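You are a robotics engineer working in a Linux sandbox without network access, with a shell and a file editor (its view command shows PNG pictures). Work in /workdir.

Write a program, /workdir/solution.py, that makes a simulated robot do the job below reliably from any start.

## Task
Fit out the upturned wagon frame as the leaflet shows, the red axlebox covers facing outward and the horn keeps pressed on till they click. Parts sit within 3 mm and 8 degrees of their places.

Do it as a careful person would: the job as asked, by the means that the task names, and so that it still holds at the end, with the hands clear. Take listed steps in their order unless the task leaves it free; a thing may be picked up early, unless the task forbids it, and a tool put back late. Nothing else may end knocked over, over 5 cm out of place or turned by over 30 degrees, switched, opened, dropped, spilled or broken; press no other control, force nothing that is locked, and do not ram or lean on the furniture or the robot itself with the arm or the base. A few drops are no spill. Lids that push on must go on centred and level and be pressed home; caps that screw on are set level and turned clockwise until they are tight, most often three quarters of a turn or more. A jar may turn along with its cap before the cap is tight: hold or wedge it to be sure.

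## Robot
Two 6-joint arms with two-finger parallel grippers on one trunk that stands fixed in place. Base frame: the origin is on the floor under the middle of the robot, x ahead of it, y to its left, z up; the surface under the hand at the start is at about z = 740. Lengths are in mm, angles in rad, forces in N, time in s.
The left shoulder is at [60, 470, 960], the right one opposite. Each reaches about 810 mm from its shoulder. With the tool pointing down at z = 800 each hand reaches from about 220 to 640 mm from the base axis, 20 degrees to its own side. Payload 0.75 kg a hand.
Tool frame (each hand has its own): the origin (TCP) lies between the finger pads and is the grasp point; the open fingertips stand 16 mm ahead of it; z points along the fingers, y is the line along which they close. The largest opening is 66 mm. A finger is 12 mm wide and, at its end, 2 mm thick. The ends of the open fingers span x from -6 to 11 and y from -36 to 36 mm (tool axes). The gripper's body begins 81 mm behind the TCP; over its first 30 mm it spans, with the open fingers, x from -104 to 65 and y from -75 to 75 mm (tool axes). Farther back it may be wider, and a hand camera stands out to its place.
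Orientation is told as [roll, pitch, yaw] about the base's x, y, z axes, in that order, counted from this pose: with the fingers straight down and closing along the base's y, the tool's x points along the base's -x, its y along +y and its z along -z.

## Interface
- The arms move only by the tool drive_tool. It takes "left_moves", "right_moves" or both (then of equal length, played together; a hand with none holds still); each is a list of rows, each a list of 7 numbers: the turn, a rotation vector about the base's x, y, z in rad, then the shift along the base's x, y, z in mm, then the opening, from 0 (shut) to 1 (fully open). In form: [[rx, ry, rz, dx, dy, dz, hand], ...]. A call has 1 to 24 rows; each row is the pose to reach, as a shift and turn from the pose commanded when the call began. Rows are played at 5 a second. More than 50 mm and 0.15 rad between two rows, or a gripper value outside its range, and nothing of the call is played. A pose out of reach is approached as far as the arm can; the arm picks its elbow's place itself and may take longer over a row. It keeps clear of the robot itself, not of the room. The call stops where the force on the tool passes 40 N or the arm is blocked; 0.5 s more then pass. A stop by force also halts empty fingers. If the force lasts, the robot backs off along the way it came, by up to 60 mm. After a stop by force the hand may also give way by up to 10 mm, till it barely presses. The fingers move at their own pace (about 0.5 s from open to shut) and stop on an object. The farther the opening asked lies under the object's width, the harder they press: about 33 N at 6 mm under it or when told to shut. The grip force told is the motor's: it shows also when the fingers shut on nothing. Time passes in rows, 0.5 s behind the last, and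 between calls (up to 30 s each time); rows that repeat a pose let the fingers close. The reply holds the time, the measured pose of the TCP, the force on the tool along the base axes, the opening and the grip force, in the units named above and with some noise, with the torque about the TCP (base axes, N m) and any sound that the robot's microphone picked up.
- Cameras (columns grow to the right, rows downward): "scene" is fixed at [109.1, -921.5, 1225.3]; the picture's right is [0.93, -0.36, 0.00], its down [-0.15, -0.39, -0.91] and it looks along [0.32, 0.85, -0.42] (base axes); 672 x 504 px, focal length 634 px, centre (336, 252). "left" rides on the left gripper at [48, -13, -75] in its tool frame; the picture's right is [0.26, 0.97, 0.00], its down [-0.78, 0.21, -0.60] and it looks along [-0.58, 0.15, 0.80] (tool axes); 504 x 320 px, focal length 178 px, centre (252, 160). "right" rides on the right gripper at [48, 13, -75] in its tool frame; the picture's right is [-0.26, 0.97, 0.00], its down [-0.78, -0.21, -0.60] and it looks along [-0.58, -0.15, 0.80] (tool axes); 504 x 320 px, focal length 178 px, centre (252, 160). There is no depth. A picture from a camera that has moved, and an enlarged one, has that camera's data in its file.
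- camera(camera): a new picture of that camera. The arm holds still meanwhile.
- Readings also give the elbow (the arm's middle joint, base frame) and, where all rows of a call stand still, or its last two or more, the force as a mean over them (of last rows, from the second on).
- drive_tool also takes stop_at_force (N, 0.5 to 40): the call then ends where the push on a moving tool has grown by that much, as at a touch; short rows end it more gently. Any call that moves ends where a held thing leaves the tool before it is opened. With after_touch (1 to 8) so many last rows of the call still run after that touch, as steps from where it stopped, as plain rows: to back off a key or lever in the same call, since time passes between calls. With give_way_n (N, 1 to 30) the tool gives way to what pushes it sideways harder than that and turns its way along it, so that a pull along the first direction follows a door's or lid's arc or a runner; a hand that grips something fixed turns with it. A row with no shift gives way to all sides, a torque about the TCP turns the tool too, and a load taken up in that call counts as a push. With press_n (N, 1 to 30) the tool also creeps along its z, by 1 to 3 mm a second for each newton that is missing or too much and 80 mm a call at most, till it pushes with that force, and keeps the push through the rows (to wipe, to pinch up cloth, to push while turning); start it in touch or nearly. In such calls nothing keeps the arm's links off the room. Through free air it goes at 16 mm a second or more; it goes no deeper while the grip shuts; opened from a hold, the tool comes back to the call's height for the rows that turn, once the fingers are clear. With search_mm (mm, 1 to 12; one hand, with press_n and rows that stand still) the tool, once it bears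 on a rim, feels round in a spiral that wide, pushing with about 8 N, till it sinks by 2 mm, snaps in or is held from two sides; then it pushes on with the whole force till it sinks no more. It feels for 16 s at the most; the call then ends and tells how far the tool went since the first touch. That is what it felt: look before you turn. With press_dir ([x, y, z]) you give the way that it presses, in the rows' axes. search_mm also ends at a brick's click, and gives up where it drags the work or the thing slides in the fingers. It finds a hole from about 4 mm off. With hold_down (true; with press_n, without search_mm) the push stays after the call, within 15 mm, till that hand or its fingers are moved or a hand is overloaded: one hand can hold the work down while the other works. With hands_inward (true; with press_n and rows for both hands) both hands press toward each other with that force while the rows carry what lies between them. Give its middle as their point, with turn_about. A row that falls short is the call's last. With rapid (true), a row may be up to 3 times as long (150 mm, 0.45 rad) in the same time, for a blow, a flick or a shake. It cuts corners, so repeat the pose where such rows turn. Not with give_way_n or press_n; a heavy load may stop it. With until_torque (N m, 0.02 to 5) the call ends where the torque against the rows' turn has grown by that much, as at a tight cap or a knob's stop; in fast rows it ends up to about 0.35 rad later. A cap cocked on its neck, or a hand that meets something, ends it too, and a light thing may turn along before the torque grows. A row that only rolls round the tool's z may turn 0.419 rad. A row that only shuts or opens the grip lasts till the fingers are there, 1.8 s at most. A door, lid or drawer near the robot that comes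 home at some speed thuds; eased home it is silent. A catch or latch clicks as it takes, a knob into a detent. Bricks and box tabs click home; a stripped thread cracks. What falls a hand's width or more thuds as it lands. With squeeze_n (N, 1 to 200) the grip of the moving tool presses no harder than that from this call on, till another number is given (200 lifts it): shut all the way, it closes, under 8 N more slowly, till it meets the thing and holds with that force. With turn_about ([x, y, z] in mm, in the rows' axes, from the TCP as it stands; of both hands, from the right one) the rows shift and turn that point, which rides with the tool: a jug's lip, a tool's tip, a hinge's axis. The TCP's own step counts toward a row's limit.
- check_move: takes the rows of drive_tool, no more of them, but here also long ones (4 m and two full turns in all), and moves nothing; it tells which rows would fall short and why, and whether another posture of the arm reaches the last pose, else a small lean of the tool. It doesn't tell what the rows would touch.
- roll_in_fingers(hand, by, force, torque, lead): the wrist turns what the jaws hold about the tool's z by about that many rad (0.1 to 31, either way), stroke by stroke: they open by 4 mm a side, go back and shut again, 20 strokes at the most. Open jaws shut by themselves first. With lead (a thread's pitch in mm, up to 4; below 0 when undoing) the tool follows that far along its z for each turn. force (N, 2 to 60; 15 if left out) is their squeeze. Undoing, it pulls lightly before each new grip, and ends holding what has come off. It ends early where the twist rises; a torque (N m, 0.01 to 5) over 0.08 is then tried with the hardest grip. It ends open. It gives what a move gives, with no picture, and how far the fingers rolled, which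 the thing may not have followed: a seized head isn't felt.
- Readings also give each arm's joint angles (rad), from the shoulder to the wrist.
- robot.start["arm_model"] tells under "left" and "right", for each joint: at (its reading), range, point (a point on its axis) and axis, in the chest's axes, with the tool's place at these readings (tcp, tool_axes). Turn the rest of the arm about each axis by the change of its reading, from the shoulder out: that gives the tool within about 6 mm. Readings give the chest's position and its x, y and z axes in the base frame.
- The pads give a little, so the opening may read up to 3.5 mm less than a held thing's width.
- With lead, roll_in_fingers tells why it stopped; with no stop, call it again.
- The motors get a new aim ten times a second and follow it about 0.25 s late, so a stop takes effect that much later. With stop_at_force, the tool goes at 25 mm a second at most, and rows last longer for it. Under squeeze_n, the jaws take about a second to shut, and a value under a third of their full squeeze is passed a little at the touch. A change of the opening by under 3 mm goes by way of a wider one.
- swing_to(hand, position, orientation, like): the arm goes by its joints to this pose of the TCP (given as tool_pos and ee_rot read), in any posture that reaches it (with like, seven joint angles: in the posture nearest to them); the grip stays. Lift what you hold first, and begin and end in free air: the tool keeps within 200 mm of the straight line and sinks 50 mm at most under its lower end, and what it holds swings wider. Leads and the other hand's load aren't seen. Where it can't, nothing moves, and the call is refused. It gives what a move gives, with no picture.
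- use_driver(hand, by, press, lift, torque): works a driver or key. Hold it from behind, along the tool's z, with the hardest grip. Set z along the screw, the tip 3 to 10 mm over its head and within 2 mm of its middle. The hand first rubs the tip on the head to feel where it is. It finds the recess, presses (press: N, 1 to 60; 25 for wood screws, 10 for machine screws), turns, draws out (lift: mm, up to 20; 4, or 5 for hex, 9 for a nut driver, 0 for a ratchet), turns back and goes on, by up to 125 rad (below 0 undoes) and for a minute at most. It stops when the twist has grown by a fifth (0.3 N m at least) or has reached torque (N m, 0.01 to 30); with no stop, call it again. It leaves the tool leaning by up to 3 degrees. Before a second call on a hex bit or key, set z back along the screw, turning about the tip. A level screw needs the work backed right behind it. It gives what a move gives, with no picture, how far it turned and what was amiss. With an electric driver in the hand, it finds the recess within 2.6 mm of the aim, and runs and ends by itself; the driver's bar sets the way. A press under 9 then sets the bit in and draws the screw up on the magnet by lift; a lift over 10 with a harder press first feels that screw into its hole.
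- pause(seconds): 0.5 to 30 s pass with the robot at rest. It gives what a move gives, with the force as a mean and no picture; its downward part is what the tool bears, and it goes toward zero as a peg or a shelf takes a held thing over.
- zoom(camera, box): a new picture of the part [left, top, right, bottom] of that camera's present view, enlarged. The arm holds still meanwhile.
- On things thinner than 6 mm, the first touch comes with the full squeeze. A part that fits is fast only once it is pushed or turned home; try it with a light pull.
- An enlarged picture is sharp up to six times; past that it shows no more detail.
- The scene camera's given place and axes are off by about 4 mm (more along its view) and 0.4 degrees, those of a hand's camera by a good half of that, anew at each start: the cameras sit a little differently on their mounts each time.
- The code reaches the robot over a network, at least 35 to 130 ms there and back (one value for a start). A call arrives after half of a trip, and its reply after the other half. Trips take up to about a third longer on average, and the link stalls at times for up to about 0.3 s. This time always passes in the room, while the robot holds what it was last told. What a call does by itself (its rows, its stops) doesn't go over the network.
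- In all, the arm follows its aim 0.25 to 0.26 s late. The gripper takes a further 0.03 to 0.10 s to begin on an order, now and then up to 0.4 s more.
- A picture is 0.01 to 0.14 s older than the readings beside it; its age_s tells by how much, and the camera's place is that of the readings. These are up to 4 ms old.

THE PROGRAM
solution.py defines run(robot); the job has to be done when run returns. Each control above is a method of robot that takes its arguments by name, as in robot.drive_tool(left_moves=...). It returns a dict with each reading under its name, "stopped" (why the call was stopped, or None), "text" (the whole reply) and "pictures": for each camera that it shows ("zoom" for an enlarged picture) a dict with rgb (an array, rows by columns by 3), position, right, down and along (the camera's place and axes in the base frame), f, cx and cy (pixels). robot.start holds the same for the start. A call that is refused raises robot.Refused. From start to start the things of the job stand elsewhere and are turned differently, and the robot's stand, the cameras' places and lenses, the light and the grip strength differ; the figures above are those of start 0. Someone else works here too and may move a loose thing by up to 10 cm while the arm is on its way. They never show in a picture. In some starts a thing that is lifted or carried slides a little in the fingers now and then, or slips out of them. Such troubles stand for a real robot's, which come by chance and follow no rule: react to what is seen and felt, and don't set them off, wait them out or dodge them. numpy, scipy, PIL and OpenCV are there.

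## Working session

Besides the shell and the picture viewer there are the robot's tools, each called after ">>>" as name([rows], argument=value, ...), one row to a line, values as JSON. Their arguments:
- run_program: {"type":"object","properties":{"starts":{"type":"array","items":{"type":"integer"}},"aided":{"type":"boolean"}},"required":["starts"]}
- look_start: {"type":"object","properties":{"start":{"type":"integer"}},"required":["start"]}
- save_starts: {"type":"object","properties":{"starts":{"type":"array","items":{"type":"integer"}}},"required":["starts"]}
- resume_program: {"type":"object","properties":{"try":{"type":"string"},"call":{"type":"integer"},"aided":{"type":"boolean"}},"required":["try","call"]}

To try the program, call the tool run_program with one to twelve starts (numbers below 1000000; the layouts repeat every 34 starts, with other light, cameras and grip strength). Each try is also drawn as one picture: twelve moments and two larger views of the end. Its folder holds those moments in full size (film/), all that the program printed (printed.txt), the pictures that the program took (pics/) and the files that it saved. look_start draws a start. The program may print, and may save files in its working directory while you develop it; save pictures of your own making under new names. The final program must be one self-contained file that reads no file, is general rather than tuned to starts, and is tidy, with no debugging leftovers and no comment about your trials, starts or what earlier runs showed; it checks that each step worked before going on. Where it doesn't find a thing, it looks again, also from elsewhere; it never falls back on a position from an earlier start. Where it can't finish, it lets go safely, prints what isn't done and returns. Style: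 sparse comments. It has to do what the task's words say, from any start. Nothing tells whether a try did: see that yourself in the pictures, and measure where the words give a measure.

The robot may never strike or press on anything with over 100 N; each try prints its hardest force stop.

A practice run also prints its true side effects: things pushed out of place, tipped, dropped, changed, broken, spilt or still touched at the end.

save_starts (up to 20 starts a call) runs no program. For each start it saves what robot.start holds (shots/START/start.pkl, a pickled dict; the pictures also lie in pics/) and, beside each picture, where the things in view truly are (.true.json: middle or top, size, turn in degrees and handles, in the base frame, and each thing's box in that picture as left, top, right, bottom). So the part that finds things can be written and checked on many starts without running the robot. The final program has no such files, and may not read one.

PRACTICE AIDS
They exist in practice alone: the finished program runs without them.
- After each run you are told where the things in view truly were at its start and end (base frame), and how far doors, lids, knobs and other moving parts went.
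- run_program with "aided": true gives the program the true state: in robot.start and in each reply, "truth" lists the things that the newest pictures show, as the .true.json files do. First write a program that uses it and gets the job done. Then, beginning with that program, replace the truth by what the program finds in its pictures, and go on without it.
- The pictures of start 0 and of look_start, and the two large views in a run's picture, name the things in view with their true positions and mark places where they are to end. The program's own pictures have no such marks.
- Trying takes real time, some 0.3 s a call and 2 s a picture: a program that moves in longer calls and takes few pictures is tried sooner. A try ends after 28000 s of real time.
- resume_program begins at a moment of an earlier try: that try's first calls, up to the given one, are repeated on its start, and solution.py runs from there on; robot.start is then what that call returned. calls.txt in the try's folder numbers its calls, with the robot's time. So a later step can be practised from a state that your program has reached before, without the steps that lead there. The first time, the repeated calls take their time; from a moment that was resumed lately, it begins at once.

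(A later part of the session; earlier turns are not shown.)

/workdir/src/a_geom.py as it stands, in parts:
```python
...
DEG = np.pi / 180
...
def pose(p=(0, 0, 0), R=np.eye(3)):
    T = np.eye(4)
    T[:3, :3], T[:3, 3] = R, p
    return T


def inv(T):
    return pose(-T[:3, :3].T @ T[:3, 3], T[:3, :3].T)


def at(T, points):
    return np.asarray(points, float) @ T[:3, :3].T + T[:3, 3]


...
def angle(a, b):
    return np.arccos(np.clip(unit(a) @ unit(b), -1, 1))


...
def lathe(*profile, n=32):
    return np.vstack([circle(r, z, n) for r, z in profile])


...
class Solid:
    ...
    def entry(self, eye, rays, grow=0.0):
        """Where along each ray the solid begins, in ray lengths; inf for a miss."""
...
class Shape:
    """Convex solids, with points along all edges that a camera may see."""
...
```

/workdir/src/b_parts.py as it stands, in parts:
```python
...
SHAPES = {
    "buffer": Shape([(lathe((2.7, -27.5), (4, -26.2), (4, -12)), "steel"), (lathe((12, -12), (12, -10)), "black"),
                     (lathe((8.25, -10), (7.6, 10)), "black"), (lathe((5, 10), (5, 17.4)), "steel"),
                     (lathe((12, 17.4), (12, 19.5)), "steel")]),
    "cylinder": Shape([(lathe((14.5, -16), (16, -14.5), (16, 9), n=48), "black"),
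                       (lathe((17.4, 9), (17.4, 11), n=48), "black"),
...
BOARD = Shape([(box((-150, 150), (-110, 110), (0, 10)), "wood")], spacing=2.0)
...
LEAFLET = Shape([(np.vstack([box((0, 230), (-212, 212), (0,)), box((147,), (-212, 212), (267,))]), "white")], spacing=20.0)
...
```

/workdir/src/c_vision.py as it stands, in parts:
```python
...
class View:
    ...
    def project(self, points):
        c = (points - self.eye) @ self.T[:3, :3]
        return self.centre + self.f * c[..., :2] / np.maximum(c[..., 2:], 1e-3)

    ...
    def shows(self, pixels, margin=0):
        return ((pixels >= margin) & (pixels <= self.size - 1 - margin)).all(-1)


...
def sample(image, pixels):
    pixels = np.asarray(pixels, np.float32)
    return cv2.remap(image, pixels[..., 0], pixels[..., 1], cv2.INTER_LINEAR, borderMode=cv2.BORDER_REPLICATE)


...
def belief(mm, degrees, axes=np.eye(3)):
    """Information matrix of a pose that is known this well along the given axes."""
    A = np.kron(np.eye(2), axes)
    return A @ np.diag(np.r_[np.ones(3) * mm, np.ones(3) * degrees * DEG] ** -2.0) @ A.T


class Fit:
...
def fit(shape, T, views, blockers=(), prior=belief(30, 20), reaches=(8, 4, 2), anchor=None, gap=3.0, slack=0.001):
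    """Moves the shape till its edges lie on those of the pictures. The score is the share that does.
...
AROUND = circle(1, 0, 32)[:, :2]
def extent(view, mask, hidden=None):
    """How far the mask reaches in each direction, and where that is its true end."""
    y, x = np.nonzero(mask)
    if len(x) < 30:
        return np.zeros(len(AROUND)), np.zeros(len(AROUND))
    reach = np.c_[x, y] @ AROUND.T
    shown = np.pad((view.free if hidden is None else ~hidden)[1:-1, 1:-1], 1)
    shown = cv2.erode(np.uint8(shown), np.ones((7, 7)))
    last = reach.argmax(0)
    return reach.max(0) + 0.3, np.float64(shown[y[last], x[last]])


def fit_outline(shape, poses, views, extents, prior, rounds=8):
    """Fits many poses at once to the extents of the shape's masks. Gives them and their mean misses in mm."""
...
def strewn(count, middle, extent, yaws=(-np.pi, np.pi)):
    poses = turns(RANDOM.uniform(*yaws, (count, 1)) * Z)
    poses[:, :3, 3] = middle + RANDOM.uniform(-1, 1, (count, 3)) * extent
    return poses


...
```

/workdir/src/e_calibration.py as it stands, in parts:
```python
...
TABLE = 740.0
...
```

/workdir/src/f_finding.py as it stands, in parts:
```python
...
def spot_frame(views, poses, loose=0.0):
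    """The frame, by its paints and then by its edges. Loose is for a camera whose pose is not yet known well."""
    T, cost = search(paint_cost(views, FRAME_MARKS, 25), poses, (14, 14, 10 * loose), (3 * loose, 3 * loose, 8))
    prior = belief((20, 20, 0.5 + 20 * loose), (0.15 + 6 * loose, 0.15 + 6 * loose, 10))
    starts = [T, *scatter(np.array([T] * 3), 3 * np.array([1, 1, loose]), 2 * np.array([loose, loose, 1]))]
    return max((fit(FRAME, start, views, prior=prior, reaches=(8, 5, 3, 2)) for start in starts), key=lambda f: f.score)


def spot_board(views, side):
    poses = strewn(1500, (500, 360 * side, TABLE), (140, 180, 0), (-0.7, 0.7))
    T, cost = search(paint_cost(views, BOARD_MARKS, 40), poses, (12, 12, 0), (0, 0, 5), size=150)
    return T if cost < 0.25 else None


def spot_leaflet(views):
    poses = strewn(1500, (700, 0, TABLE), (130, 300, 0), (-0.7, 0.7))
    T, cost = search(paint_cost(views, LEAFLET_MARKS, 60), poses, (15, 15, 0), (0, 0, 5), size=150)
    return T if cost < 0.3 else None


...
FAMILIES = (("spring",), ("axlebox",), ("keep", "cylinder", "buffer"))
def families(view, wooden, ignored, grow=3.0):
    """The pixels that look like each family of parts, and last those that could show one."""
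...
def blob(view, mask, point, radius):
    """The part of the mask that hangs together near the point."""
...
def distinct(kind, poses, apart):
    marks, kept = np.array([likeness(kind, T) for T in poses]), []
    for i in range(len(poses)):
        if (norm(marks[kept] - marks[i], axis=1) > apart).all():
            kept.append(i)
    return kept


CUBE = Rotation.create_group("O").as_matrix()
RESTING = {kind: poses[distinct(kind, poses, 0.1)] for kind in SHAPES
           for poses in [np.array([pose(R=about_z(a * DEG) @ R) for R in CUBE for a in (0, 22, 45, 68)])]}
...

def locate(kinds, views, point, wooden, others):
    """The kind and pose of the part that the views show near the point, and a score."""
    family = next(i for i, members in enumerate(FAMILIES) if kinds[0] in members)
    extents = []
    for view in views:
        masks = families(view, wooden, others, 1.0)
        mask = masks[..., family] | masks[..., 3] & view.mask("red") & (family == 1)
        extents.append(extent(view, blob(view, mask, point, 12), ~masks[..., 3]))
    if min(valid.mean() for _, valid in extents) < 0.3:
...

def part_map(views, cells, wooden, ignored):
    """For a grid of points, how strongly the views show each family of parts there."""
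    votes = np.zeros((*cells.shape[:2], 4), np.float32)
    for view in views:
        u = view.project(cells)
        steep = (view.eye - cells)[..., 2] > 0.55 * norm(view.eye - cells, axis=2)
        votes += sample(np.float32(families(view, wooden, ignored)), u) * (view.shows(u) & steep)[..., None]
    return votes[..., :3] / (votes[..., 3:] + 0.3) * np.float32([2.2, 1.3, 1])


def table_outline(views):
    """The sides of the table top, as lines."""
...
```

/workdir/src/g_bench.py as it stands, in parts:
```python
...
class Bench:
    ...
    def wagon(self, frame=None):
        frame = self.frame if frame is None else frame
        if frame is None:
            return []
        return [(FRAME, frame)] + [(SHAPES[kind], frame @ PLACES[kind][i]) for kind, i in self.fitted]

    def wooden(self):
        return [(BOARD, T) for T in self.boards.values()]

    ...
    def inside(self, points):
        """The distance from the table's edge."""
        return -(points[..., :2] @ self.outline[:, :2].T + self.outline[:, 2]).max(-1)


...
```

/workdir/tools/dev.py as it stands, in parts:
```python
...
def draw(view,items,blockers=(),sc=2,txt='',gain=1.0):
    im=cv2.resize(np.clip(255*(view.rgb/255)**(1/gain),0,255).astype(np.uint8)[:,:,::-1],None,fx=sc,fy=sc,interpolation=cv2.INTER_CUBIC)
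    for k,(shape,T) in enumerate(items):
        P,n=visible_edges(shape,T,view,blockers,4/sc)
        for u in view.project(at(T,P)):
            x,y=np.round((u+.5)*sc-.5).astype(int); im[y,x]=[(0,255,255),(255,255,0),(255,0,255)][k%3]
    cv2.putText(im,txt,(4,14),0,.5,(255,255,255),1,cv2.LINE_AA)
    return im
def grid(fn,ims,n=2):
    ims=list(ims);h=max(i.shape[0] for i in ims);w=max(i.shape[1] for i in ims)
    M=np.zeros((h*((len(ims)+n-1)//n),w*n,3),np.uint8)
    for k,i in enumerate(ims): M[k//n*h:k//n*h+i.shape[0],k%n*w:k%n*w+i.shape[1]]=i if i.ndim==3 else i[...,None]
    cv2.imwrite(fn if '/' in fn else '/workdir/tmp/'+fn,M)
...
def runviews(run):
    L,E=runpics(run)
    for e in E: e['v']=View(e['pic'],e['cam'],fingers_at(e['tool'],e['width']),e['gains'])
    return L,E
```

```bash
cd /workdir && ls shots shots/0 shots/0/pics runs | head -120; cat build.py; cat tools/mont.py; cat tools/layouts.py
```

```text
runs:
002_start0
003_start0
004_start2
004_start5
004_start8
005_start13
005_start8
006_start1
006_start6
007_start10
007_start13
008_start5
009_start6
010_start6
011_start6
012_start5
013_start5
014_start6
015_start10
016_start10
017_start0
017_start1
017_start10
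017_start14
017_start15
017_start2
017_start3
017_start4
017_start5
017_start7
017_start8
017_start9
018_start0
018_start10
018_start15
018_start2
018_start8

shots:
0
1
10
11
12
13
14
15
16
2
3
4
5
6
7
8
9

shots/0:
pics
start.pkl

shots/0/pics:
000_left.json
000_left.png
000_left.true.json
000_right.json
000_right.png
000_right.true.json
000_scene.json
000_scene.png
000_scene.true.json
import sys,glob
src=[open(f).read().rstrip()+'\n' for f in sorted(glob.glob('/workdir/src/*.py'))]
src+=[open(f).read() for f in sys.argv[1:]]
open('/workdir/solution.py','w').write('\n\n'.join(src))
import sys
from PIL import Image, ImageDraw
out=sys.argv[1]; n=int(sys.argv[2]); fs=sys.argv[3:]
sc=1.0
if fs[0].startswith('s='): sc=float(fs[0][2:]); fs=fs[1:]
ims=[Image.open(f).convert('RGB') for f in fs]
if sc!=1: ims=[i.resize((int(i.width*sc),int(i.height*sc)),Image.LANCZOS) for i in ims]
w=max(i.width for i in ims);h=max(i.height for i in ims)
M=Image.new('RGB',(w*n,h*((len(ims)+n-1)//n)))
for k,i in enumerate(ims):
    ImageDraw.Draw(i).text((3,3),'/'.join(fs[k].split('/')[-3:]).replace('pics/',''),fill=(255,255,0))
    M.paste(i,((k%n)*w,(k//n)*h))
M.save(out)
exec(open('/workdir/tools/dev.py').read())
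ims=[]
for n in map(int,sys.argv[1:]):
    st=pickle.load(open(f'shots/{n}/start.pkl','rb'))
    v=View(st['pictures']['scene'])
    s=2.6
    xs=np.arange(850,200,-s);ys=np.arange(620,-620,-s)
    G=np.stack([*np.meshgrid(xs,ys,indexing='ij'),np.full((len(xs),len(ys)),745.)],-1)
    u=v.project(G); im=sample(v.rgb,u)*v.shows(u)[...,None]; im=np.ascontiguousarray(im[:,:,::-1].astype(np.uint8))
    px=lambda p:(int((620-p[1])/s),int((850-p[0])/s))
    for y in(470,-470): cv2.circle(im,px((60,y)),int(590/s),(255,255,255),1)
    seen=set()
    for c in('scene','left','right'):
        for t in json.load(open(f'shots/{n}/pics/000_{c}.true.json'))['things']:
            col={'wagon frame':(0,0,255),'axle spring':(255,150,0),'axlebox':(0,165,255),'buffer':(255,0,255),'wheelset':(255,255,0)}.get(t['name'],(0,255,255))
            if t['name']=='wagon frame':
                T=pose(t['centre'],rot(t['yaw']*DEG*Z));cv2.polylines(im,[np.array([px(p) for p in at(T,[(125,78,0),(125,-78,0),(-125,-78,0),(-125,78,0)])])],True,col)
            else: cv2.circle(im,px(t['centre']),4,col,1)
    cv2.putText(im,str(n),(4,16),0,.6,(255,255,255),2); ims.append(im)
grid('lay.png',ims,4)
```

View /workdir/start0/pics/000_scene.png

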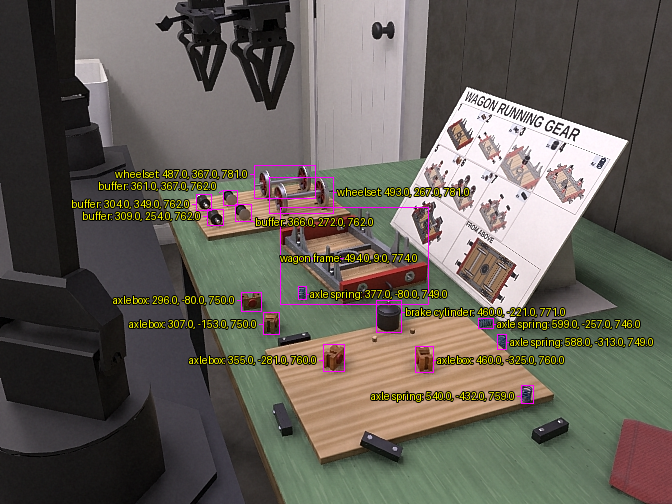

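```bash
cd /workdir && export OMP_NUM_THREADS=1 && python tools/layouts.py 0 1 2 3 4 5 6 7 8 9 10 11 12 13 14 15 && python - <<'E'
import json
d=json.load(open('/workdir/shots/6/pics/000_scene.true.json'))
print(d.keys()); 
for t in d['things'][:3]: print(t)
E
```

```text
dict_keys(['time_s', 'things'])
{'name': 'wagon frame', 'centre': [535.0, 34.0, 774.0], 'size': [285.0, 156.0, 68.0], 'yaw': -85.0, 'tilt': 0, 'foot_top_z': [740.0, 808.0], 'box': [306, 146, 428, 242]}
{'name': 'axle spring', 'centre': [533.0, -348.0, 759.0], 'size': [12.0, 11.0, 18.0], 'yaw': 12.0, 'tilt': 0, 'foot_top_z': [750.0, 768.0], 'box': [448, 314, 457, 327]}
{'name': 'axlebox', 'centre': [417.0, -398.0, 760.0], 'size': [27.0, 19.0, 20.0], 'yaw': 79.0, 'tilt': 0, 'foot_top_z': [750.0, 770.0], 'box': [389, 352, 405, 377]}
```

View /workdir/tmp/lay.png

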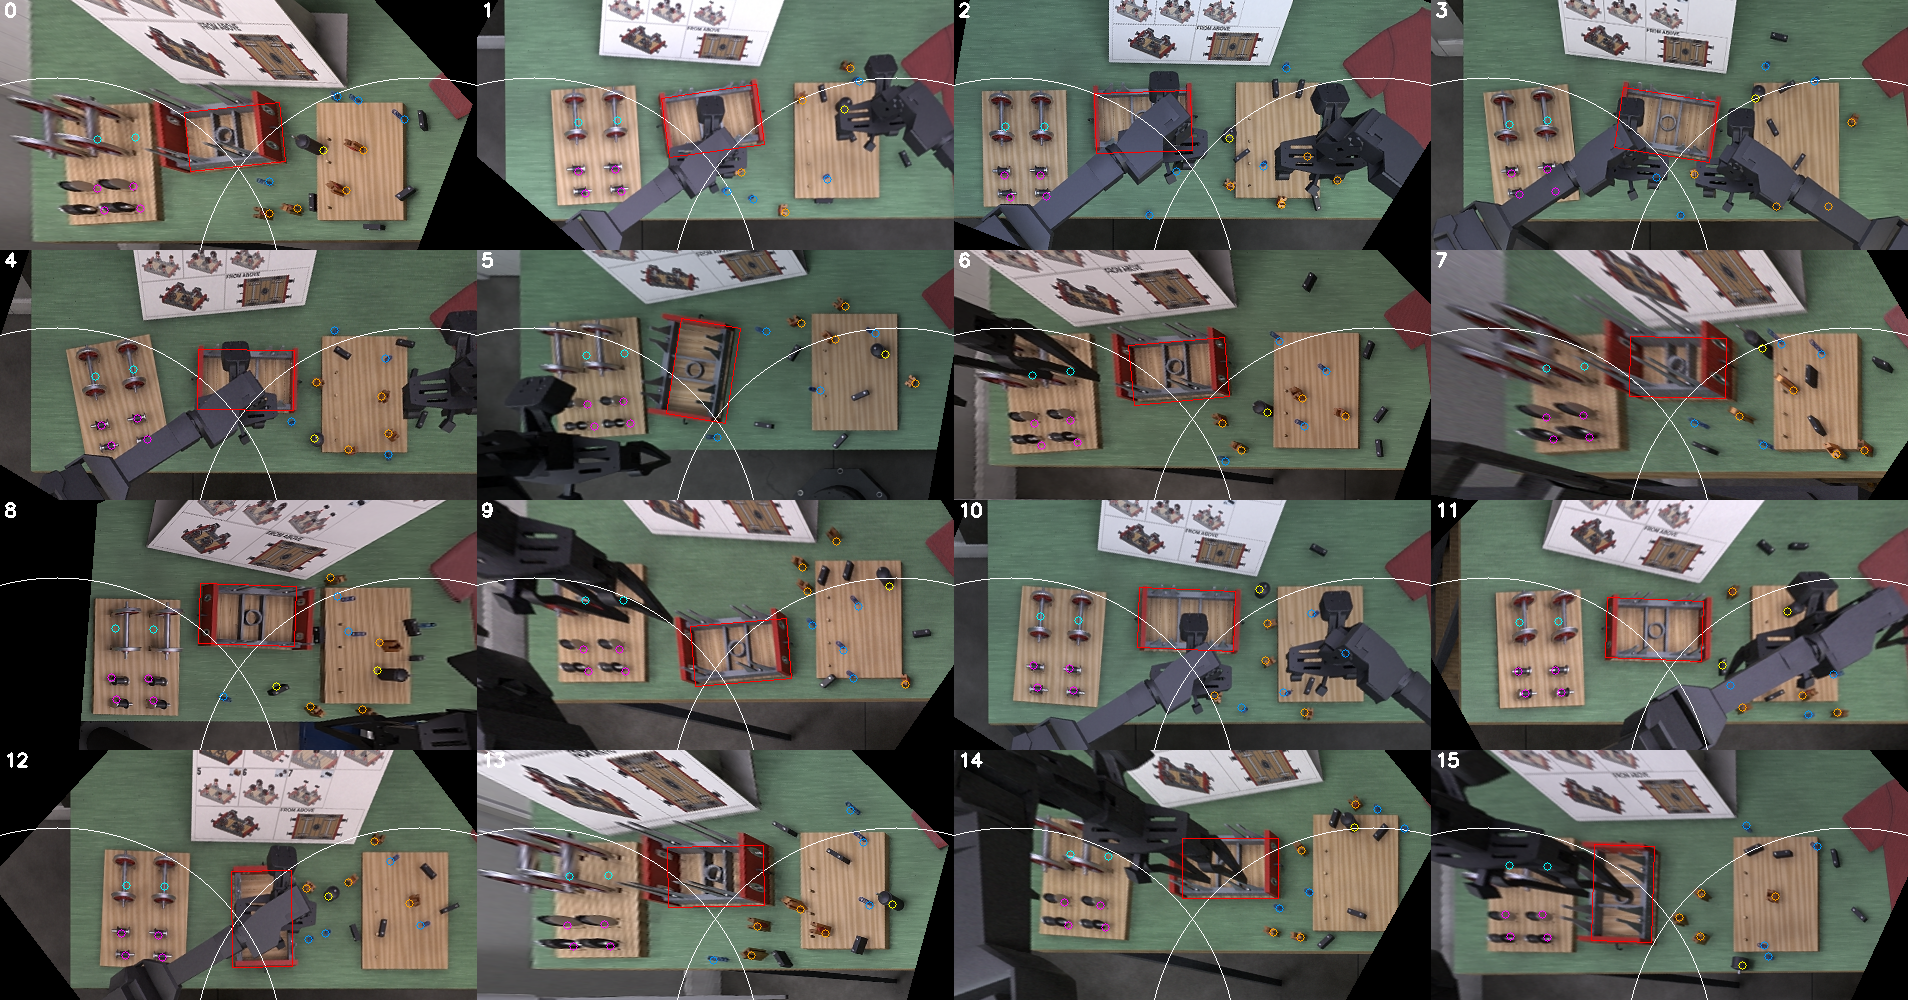

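```bash
cd /workdir && export OMP_NUM_THREADS=1 && cat > tools/mkB.py <<'E'
exec(open('/workdir/tools/dev.py').read())
for n in (2,8,10):
    L,E=runviews(f'018_start{n}'); B=Bench()
    W=[e for e in E if 'sweep' in e['stack'] and e['name']=='camera']
    for arm,s in(('left',1),('right',-1)):
        V=[e['v'] for e in W if e['arm']==arm]; T=spot_board(V,s); B.boards[arm]=fit(BOARD,T,V,prior=belief((5,5,.01),(.01,.01,2)),reaches=(4,2)).T
    V=[e['v'] for e in W]; B.leaflet=spot_leaflet(V); B.outline=table_outline(V); B.frame=spot_frame(V[:4]+V[8:12],strewn(3000,(520,0,TABLE),(150,200,0))).T
    pickle.dump(dict(B.__dict__),open(f'runs/018_start{n}/B.pkl','wb'))
    print(n,len({e['tag'][0] for e in E if e['tag']}))
E
python tools/mkB.py; python - <<'E'
exec(open('/workdir/tools/dev.py').read())
ims=[]
for n in (0,2,8,10,15):
    L,E=runviews(f'018_start{n}'); B=Bench(); B.__dict__.update(pickle.load(open(f'runs/018_start{n}/B.pkl','rb')))
    es=[e for e in E if e['tag'] and e['tag'][2]==2 and B.inside(e['tag'][1])>15 and e['tag'][1][0]<800]
    a=[e for e in es if e['tag'][1][1]>170 and e['tag'][1][0]<440][:4]; b=[e for e in es if e['tag'][1][1]<170][:2]
    for e in a+b: ims.append(draw(e['v'],[],sc=1,txt=f"{n} {e['tag'][0]}",gain=1.2)[:,92:412])
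grid('a.png',ims,6)
E
```

```text
2 25
8 10
10 22
```

View /workdir/tmp/a.png

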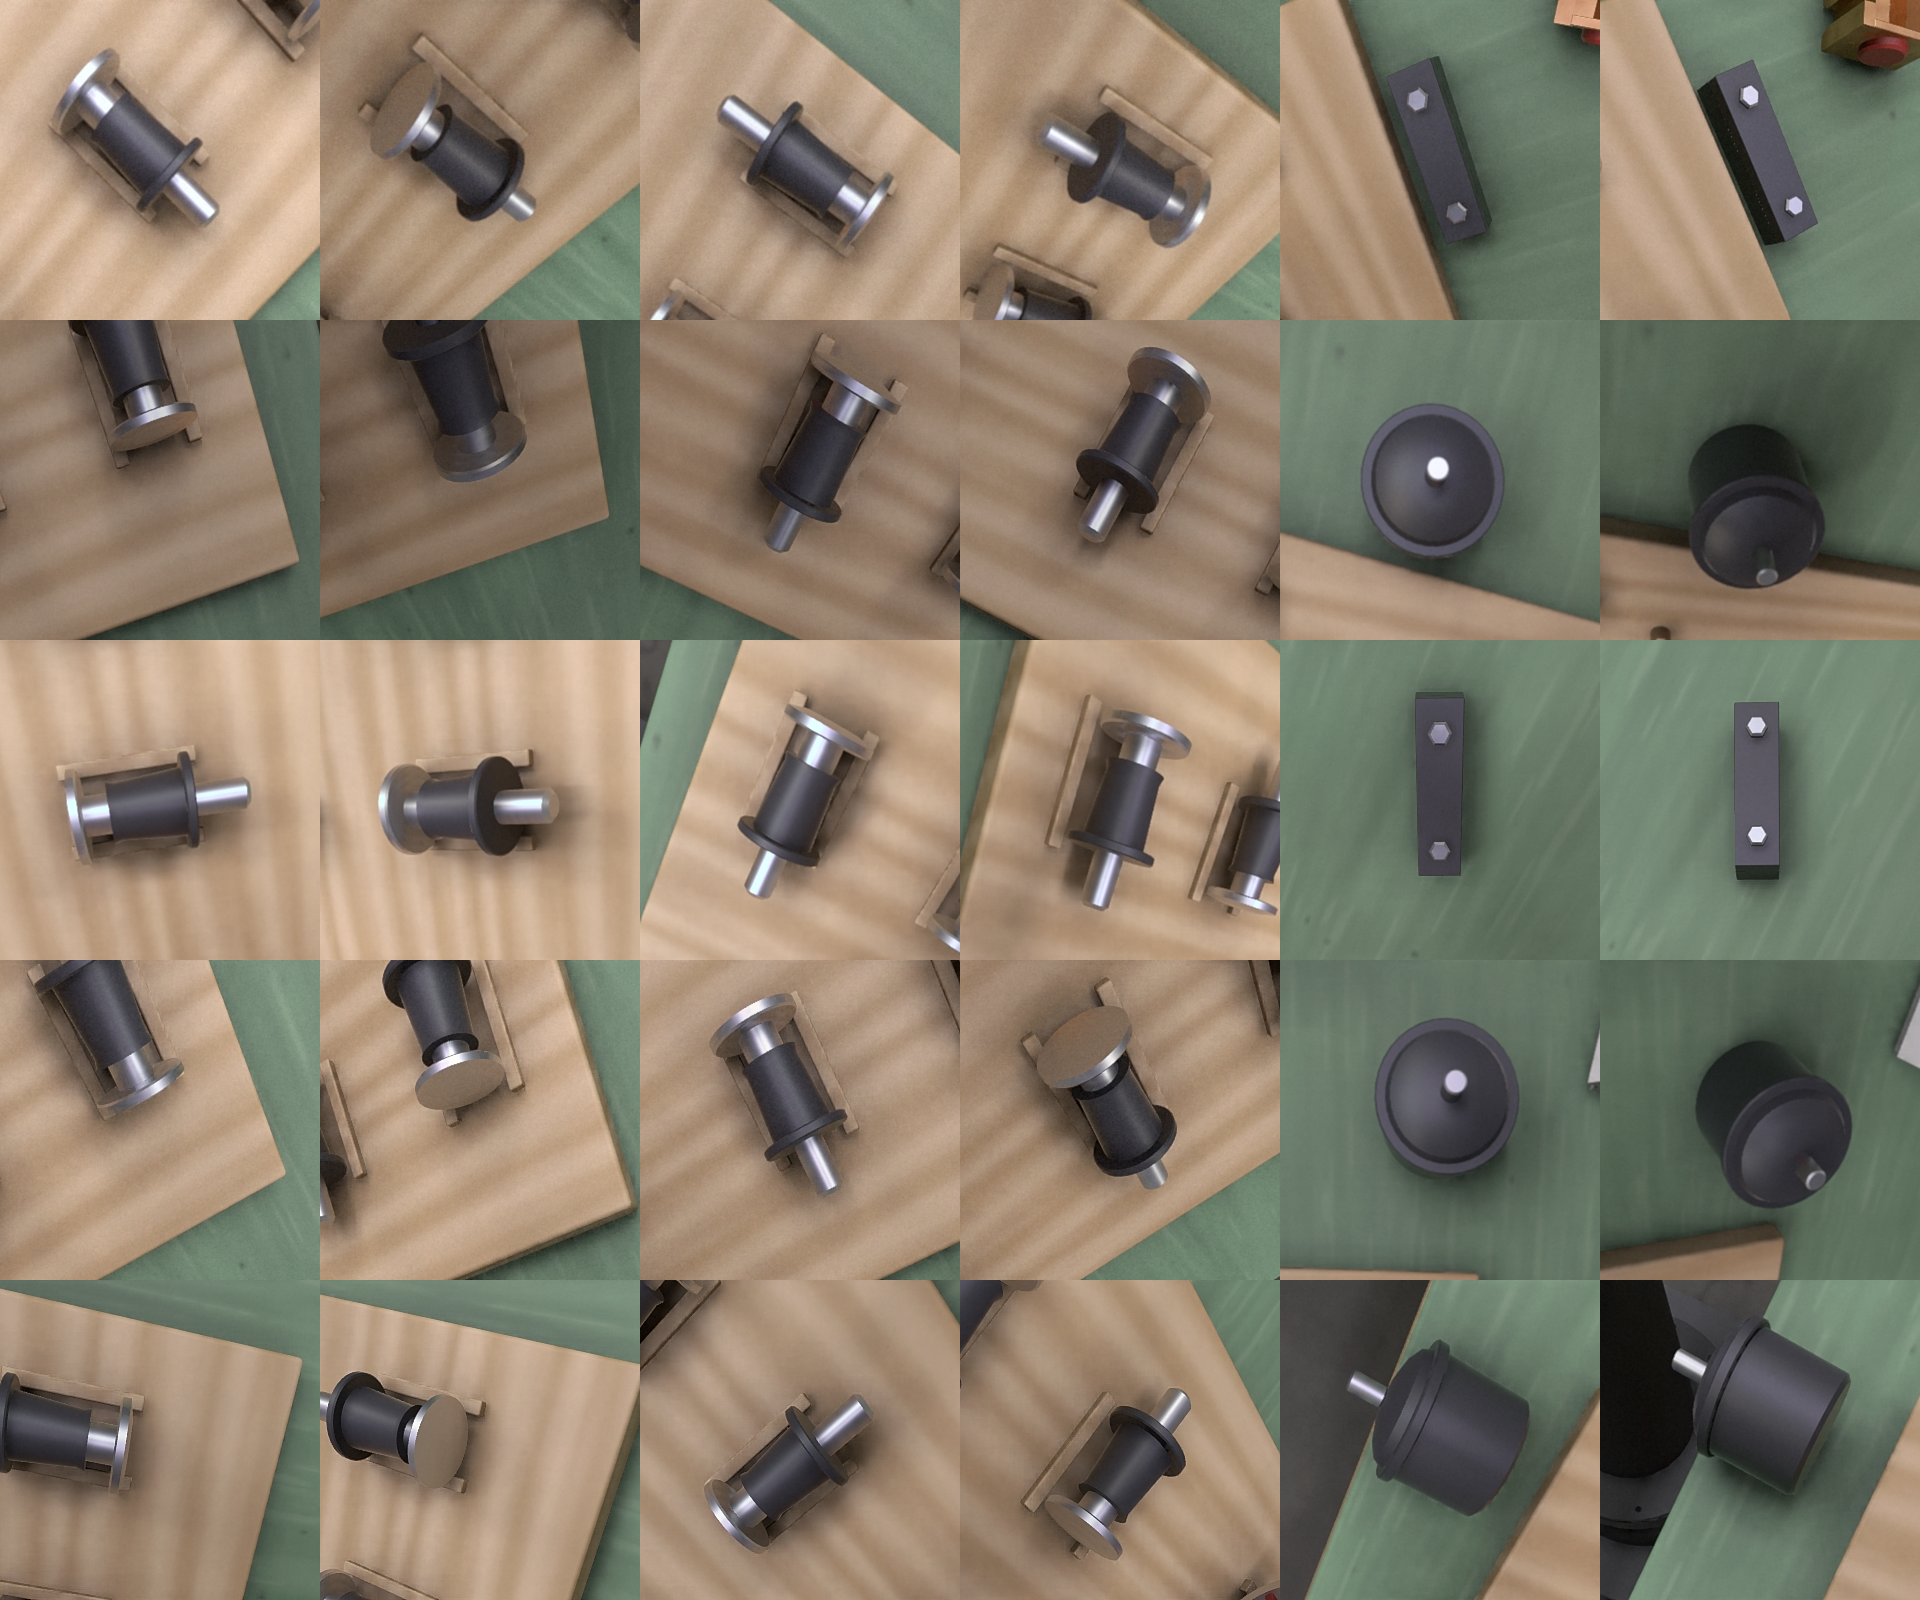

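```bash
cd /workdir && export OMP_NUM_THREADS=1 && python - <<'E'
import re
s=open('src/f_finding.py').read()
a=s.index('def locate('); b=s.index('def part_map(')
s=s[:a]+'''def bolts_agree(T, views):
    """From -1 to 1: whether the pictures are busy where this pose of a keep shows its bolts."""
    votes = []
    for view, side in itertools.product(views, (1, -1)):
        rim = lathe((2.2, 8.2), (2.9, 7.5), n=16) + side * 14.4 * X
        u = view.project(at(T, rim))
        shown = view.shows(u) & (sample(np.float32(view.free), u[None])[0] > 0.5)
        shown &= SHAPES["keep"].solids[0].entry(at(inv(T), view.eye), rim - at(inv(T), view.eye)) > 1
        if shown.mean() > 0.5:
            patch = np.log(sample(view.smooth, u[shown, None] + 2 * AROUND[::4]).mean(2) + 12)
            votes.append(np.clip(np.quantile(np.ptp(patch, axis=1), 0.4) / 0.1 - 1, -1, 1))
    return np.sum(votes) / (len(votes) + 1)


def agreement(kind, T, views):
    check = {"axlebox": cover_agrees, "keep": bolts_agree}.get(kind)
    return check(T, views) if check else 1.0


def locate(kinds, views, point, wooden, others):
    """The kind and pose of the part that the views show near the point, and a score."""
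    family = next(i for i, members in enumerate(FAMILIES) if kinds[0] in members)
    extents = []
    for view in views:
        masks = families(view, wooden, others, 1.0)
        mask = masks[..., family] | masks[..., 3] & view.mask("red") & (family == 1)
        extents.append(extent(view, blob(view, mask, point, 12), ~masks[..., 3]))
    if min(valid.mean() for _, valid in extents) < 0.3:
        return None, Fit(pose(point))
    options = []
    for kind in kinds:
        poses = RESTING[kind].copy()
        poses[:, :3, 3] = point
        poses, misses = fit_outline(SILHOUETTES[kind], poses, views, extents, belief(15, 12))
        order = np.argsort(misses)
        own = [(misses[i] + 0.3 - 0.3 * agreement(kind, poses[i], views), kind, poses[i])
               for i in order[distinct(kind, poses[order], 0.25)][:20]]
        options += sorted(own, key=lambda option: option[0])[:9 // len(kinds)]
    options.sort(key=lambda option: option[0])
    if family == 0:
        return "spring", Fit(options[0][2], 1 - options[0][0])
    results = []
    for miss, kind, T in options:
        if miss < options[0][0] + 0.6 or max(found.score for _, found in results) < 0.6:
            found = fit(SHAPES[kind], T, views, [(*other, 0.5) for other in others], reaches=(14, 9, 6, 4, 2), slack=0.2, gap=4)
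            found.score += 0.15 * (agreement(kind, found.T, views) - 1)
            results.append((kind, found))
    locate.results = results
    return max(results, key=lambda result: result[1].score)


'''+s[b:]
s=s.replace('''CUBE = Rotation''','''SILHOUETTES = dict(SHAPES, buffer=Shape([(solid.corners, solid.paint) for solid in SHAPES["buffer"].solids[:4]]))
CUBE = Rotation''')
open('src/f_finding.py','w').write(s)
E
python tools/loc1.py 0 2 8 10 15
```

```text
0 8 buf 0.75 [0.32] tilt 90 90 dz-0.4 0.3s | 0 10 buf 0.75 [0.31] tilt 90 90 dz-0.5 0.3s | 0 12 buf 0.77 [0.36] tilt 90 90 dz-0.7 0.4s | 0 14 buf 0.76 [0.28] tilt 90 90 dz-0.8 0.3s | 0 15 axl 0.87 [0.62] tilt 0 0 dz1.1 0.2s | 0 17 spr 0.88 [] tilt 178 0 dz2.4 0.1s | 0 18 axl 0.86 [0.57] tilt 0 0 dz1.2 0.2s | 0 20 kee 0.78 [0.77] tilt 179 z745.3 0.3s | 0 21 cyl 0.67 [0.44] tilt 1 0 dz-2.1 0.2s | 0 22 spr 0.82 [] tilt 90 90 dz0.3 0.0s | 0 24 none 1 [ 349. -283.  758.]
0 25 spr 0.81 [] tilt 179 0 dz-0.2 0.0s | 0 26 axl 0.81 [0.61] tilt 1 0 dz-0.2 0.2s | 0 27 kee 0.73 [0.73] tilt 89 z746.5 0.2s | 0 28 kee 0.78 [0.74] tilt 179 z745.0 0.2s | 0 29 spr 0.53 [] tilt 179 0 dz-0.5 0.0s | 0 31 kee 0.74 [0.72] tilt 21 z753.6 0.2s | 0 34 kee 0.80 [0.79] tilt 180 z742.6 0.2s | 
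2 10 kee 0.29 [0.28] tilt 97 z747.1 0.3s | 2 11 buf 0.75 [0.31] tilt 90 90 dz-0.0 0.2s | 2 13 buf 0.82 [0.3] tilt 90 90 dz-0.3 0.2s | 2 14 buf 0.48 [0.31] tilt 82 90 dz0.7 0.3s | 2 15 buf 0.78 [0.31] tilt 90 90 dz-0.2 0.3s | 2 17 buf 0.82 [0.35] tilt 90 90 dz-0.1 0.3s | 2 19 spr 0.89 [] tilt 179 0 dz2.2 0.0s | 2 20 cyl 0.58 [0.48] tilt 0 0 dz-0.6 0.4s | 2 21 axl 0.81 [0.55] tilt 0 0 dz1.1 0.3s | 2 23 kee 0.75 [0.56] tilt 179 z755.2 0.3s | 2 24 spr 0.72 [] tilt 178 0 dz1.6 0.0s | 
8 0 buf 0.79 [0.29] tilt 90 90 dz-0.6 0.3s | 8 1 buf 0.63 [0.31] tilt 91 90 dz-0.4 0.3s | 8 3 buf 0.75 [0.33] tilt 91 90 dz-0.8 0.4s | 8 4 buf 0.79 [0.3] tilt 90 90 dz-0.6 0.3s | 8 6 spr 0.74 [] tilt 180 0 dz1.5 0.0s | 8 7 kee 0.75 [0.72] tilt 179 0 dz-1.3 0.2s | 
10 6 buf 0.83 [0.36] tilt 90 90 dz0.9 0.3s | 10 7 buf 0.60 [0.32] tilt 85 90 dz-0.1 0.3s | 10 8 buf 0.83 [0.31] tilt 90 90 dz-0.2 0.4s | 10 10 buf 0.79 [0.33] tilt 90 90 dz0.2 0.3s | 10 11 buf 0.83 [0.29] tilt 90 90 dz-0.3 0.3s | 10 13 axl 0.82 [0.56] tilt 1 0 dz1.4 0.1s | 10 14 spr 0.80 [] tilt 179 0 dz3.2 0.0s | 10 15 cyl 0.58 [0.45] tilt 0 0 dz-0.1 0.4s | 10 17 axl 0.84 [0.61] tilt 0 0 dz1.0 0.2s | 10 18 axl 0.84 [0.61] tilt 89 90 dz1.8 0.3s | 10 20 spr 0.81 [] tilt 179 0 dz1.6 0.0s | 
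15 0 buf 0.83 [0.3] tilt 89 90 dz-1.0 0.3s | 15 1 buf 0.82 [0.33] tilt 90 90 dz-1.1 0.4s | 15 3 buf 0.79 [0.32] tilt 90 90 dz-1.4 0.3s | 15 4 buf 0.81 [0.26] tilt 90 90 dz-0.6 0.3s | 15 5 buf 0.81 [0.32] tilt 90 90 dz-1.0 0.4s | 15 7 axl 0.82 [0.55] tilt 0 0 dz1.5 0.2s | 15 8 axl 0.83 [0.62] tilt 0 0 dz1.5 0.3s | 15 9 axl 0.82 [0.62] tilt 0 0 dz1.4 0.2s | 15 10 axl 0.85 [0.63] tilt 0 0 dz1.2 0.3s | 15 12 none 2 [ 292. -193.  748.]
15 13 spr 0.53 [] tilt 179 0 dz4.0 0.0s | 15 14 kee 0.52 [0.48] tilt 101 z760.9 0.4s | 15 15 spr 0.62 [] tilt 178 0 dz2.1 0.0s | 15 16 spr 0.86 [] tilt 180 0 dz0.5 0.0s | 15 17 axl 0.83 [0.6] tilt 0 0 dz1.4 0.3s | 15 18 kee 0.61 [0.46] tilt 164 z757.7 0.2s | 15 19 spr 0.60 [] tilt 179 0 dz1.9 0.0s | 15 20 spr 0.84 [] tilt 180 0 dz2.7 0.0s | 15 21 kee 0.77 [0.7] tilt 179 z745.8 0.2s | 15 22 kee 0.46 [0.43] tilt 98 z748.6 0.4s | 15 23 kee 0.78 [0.78] tilt 176 z745.6 0.3s | 
```

```bash
cd /workdir && export OMP_NUM_THREADS=1 && cat > tools/loc2.py <<'E'
exec(open('/workdir/tools/dev.py').read())
ims=[];C={}
for a in sys.argv[1:]:
    n,i=map(int,a.split(':'))
    if n not in C: C[n]=runviews(f'018_start{n}')
    L,E=C[n]; B=Bench(); B.__dict__.update(pickle.load(open(f'runs/018_start{n}/B.pkl','rb')))
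    es=[e for e in E if e['tag'] and e['tag'][0]==i]; _,p,f=es[0]['tag']; V=[e['v'] for e in es]
    kind,F=locate(FAMILIES[f],V,p,B.wooden(),B.wagon()+[(LEAFLET,B.leaflet)])
    if f and kind:
        print(a,[(k[:1],round(r.score,2),int(angle(r.T[:3,2],Z)/DEG),round(agreement(k,r.T,V),2)) for k,r in locate.results].__repr__().replace('np.float64',''))
        for k,r in locate.results:
            if k==kind=='keep' and r.T[2,2]>.9: F=r
    ims+=[draw(v,[(SHAPES[kind],F.T)] if kind else [],sc=1,txt=a,gain=1.4)[:,92:412] for v in V]
grid('a.png',ims,6)
E
python tools/loc2.py 0:20 0:27 0:31 15:23 15:14 15:18 15:22 15:12 2:20
```

```text
0:20 [('k', (0.77), 0, np.float32(0.71)), ('k', (0.78), 179, (0.0)), ('k', (0.76), 90, np.float32(0.74)), ('b', (0.25), 87, 1.0), ('b', (0.24), 80, 1.0), ('b', (0.25), 84, 1.0)]
0:27 [('k', (0.73), 89, np.float32(0.43)), ('k', (0.73), 179, (0.0)), ('k', (0.57), 90, np.float32(-0.28)), ('b', (0.17), 82, 1.0), ('b', (0.21), 90, 1.0)]
0:31 [('k', (0.59), 105, np.float32(0.08)), ('b', (0.22), 84, 1.0), ('k', (0.74), 21, np.float32(0.8)), ('b', (0.3), 83, 1.0), ('k', (0.72), 158, (0.0)), ('b', (0.24), 10, 1.0)]
15:23 [('k', (0.73), 3, np.float32(0.6)), ('k', (0.78), 88, np.float32(0.46)), ('k', (0.78), 176, (0.0)), ('b', (0.19), 76, 1.0), ('b', (0.2), 91, 1.0), ('b', (0.19), 79, 1.0)]
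15:14 [('b', (0.16), 89, 1.0), ('k', (0.48), 158, (0.0)), ('b', (0.2), 84, 1.0), ('k', (0.52), 101, np.float32(0.15)), ('k', (0.46), 83, np.float32(-0.03)), ('b', (0.13), 27, 1.0), ('c', (0.11), 90, 1.0), ('c', (0.11), 69, 1.0), ('c', (0.11), 84, 1.0)]
15:18 [('k', (0.61), 163, (0.0)), ('b', (0.23), 86, 1.0), ('b', (0.16), 92, 1.0), ('k', (0.41), 17, np.float32(0.16)), ('k', (0.46), 89, np.float32(-0.37))]
15:22 [('k', (0.43), 175, (0.0)), ('b', (0.22), 83, 1.0), ('k', (0.41), 87, np.float32(0.38)), ('b', (0.18), 91, 1.0), ('k', (0.46), 97, np.float32(-0.3)), ('b', (0.19), 140, 1.0), ('c', (0.11), 77, 1.0), ('c', (0.13), 74, 1.0), ('c', (0.11), 88, 1.0)]
2:20 [('c', (0.58), 0, 1.0), ('c', (0.48), 177, 1.0), ('c', (0.24), 105, 1.0), ('b', (0.13), 22, 1.0), ('b', (0.21), 86, 1.0), ('b', (0.09), 102, 1.0), ('k', (0.11), 65, np.float32(0.16)), ('k', (0.03), 174, (0.0)), ('k', (0.02), 173, (0.0))]
```

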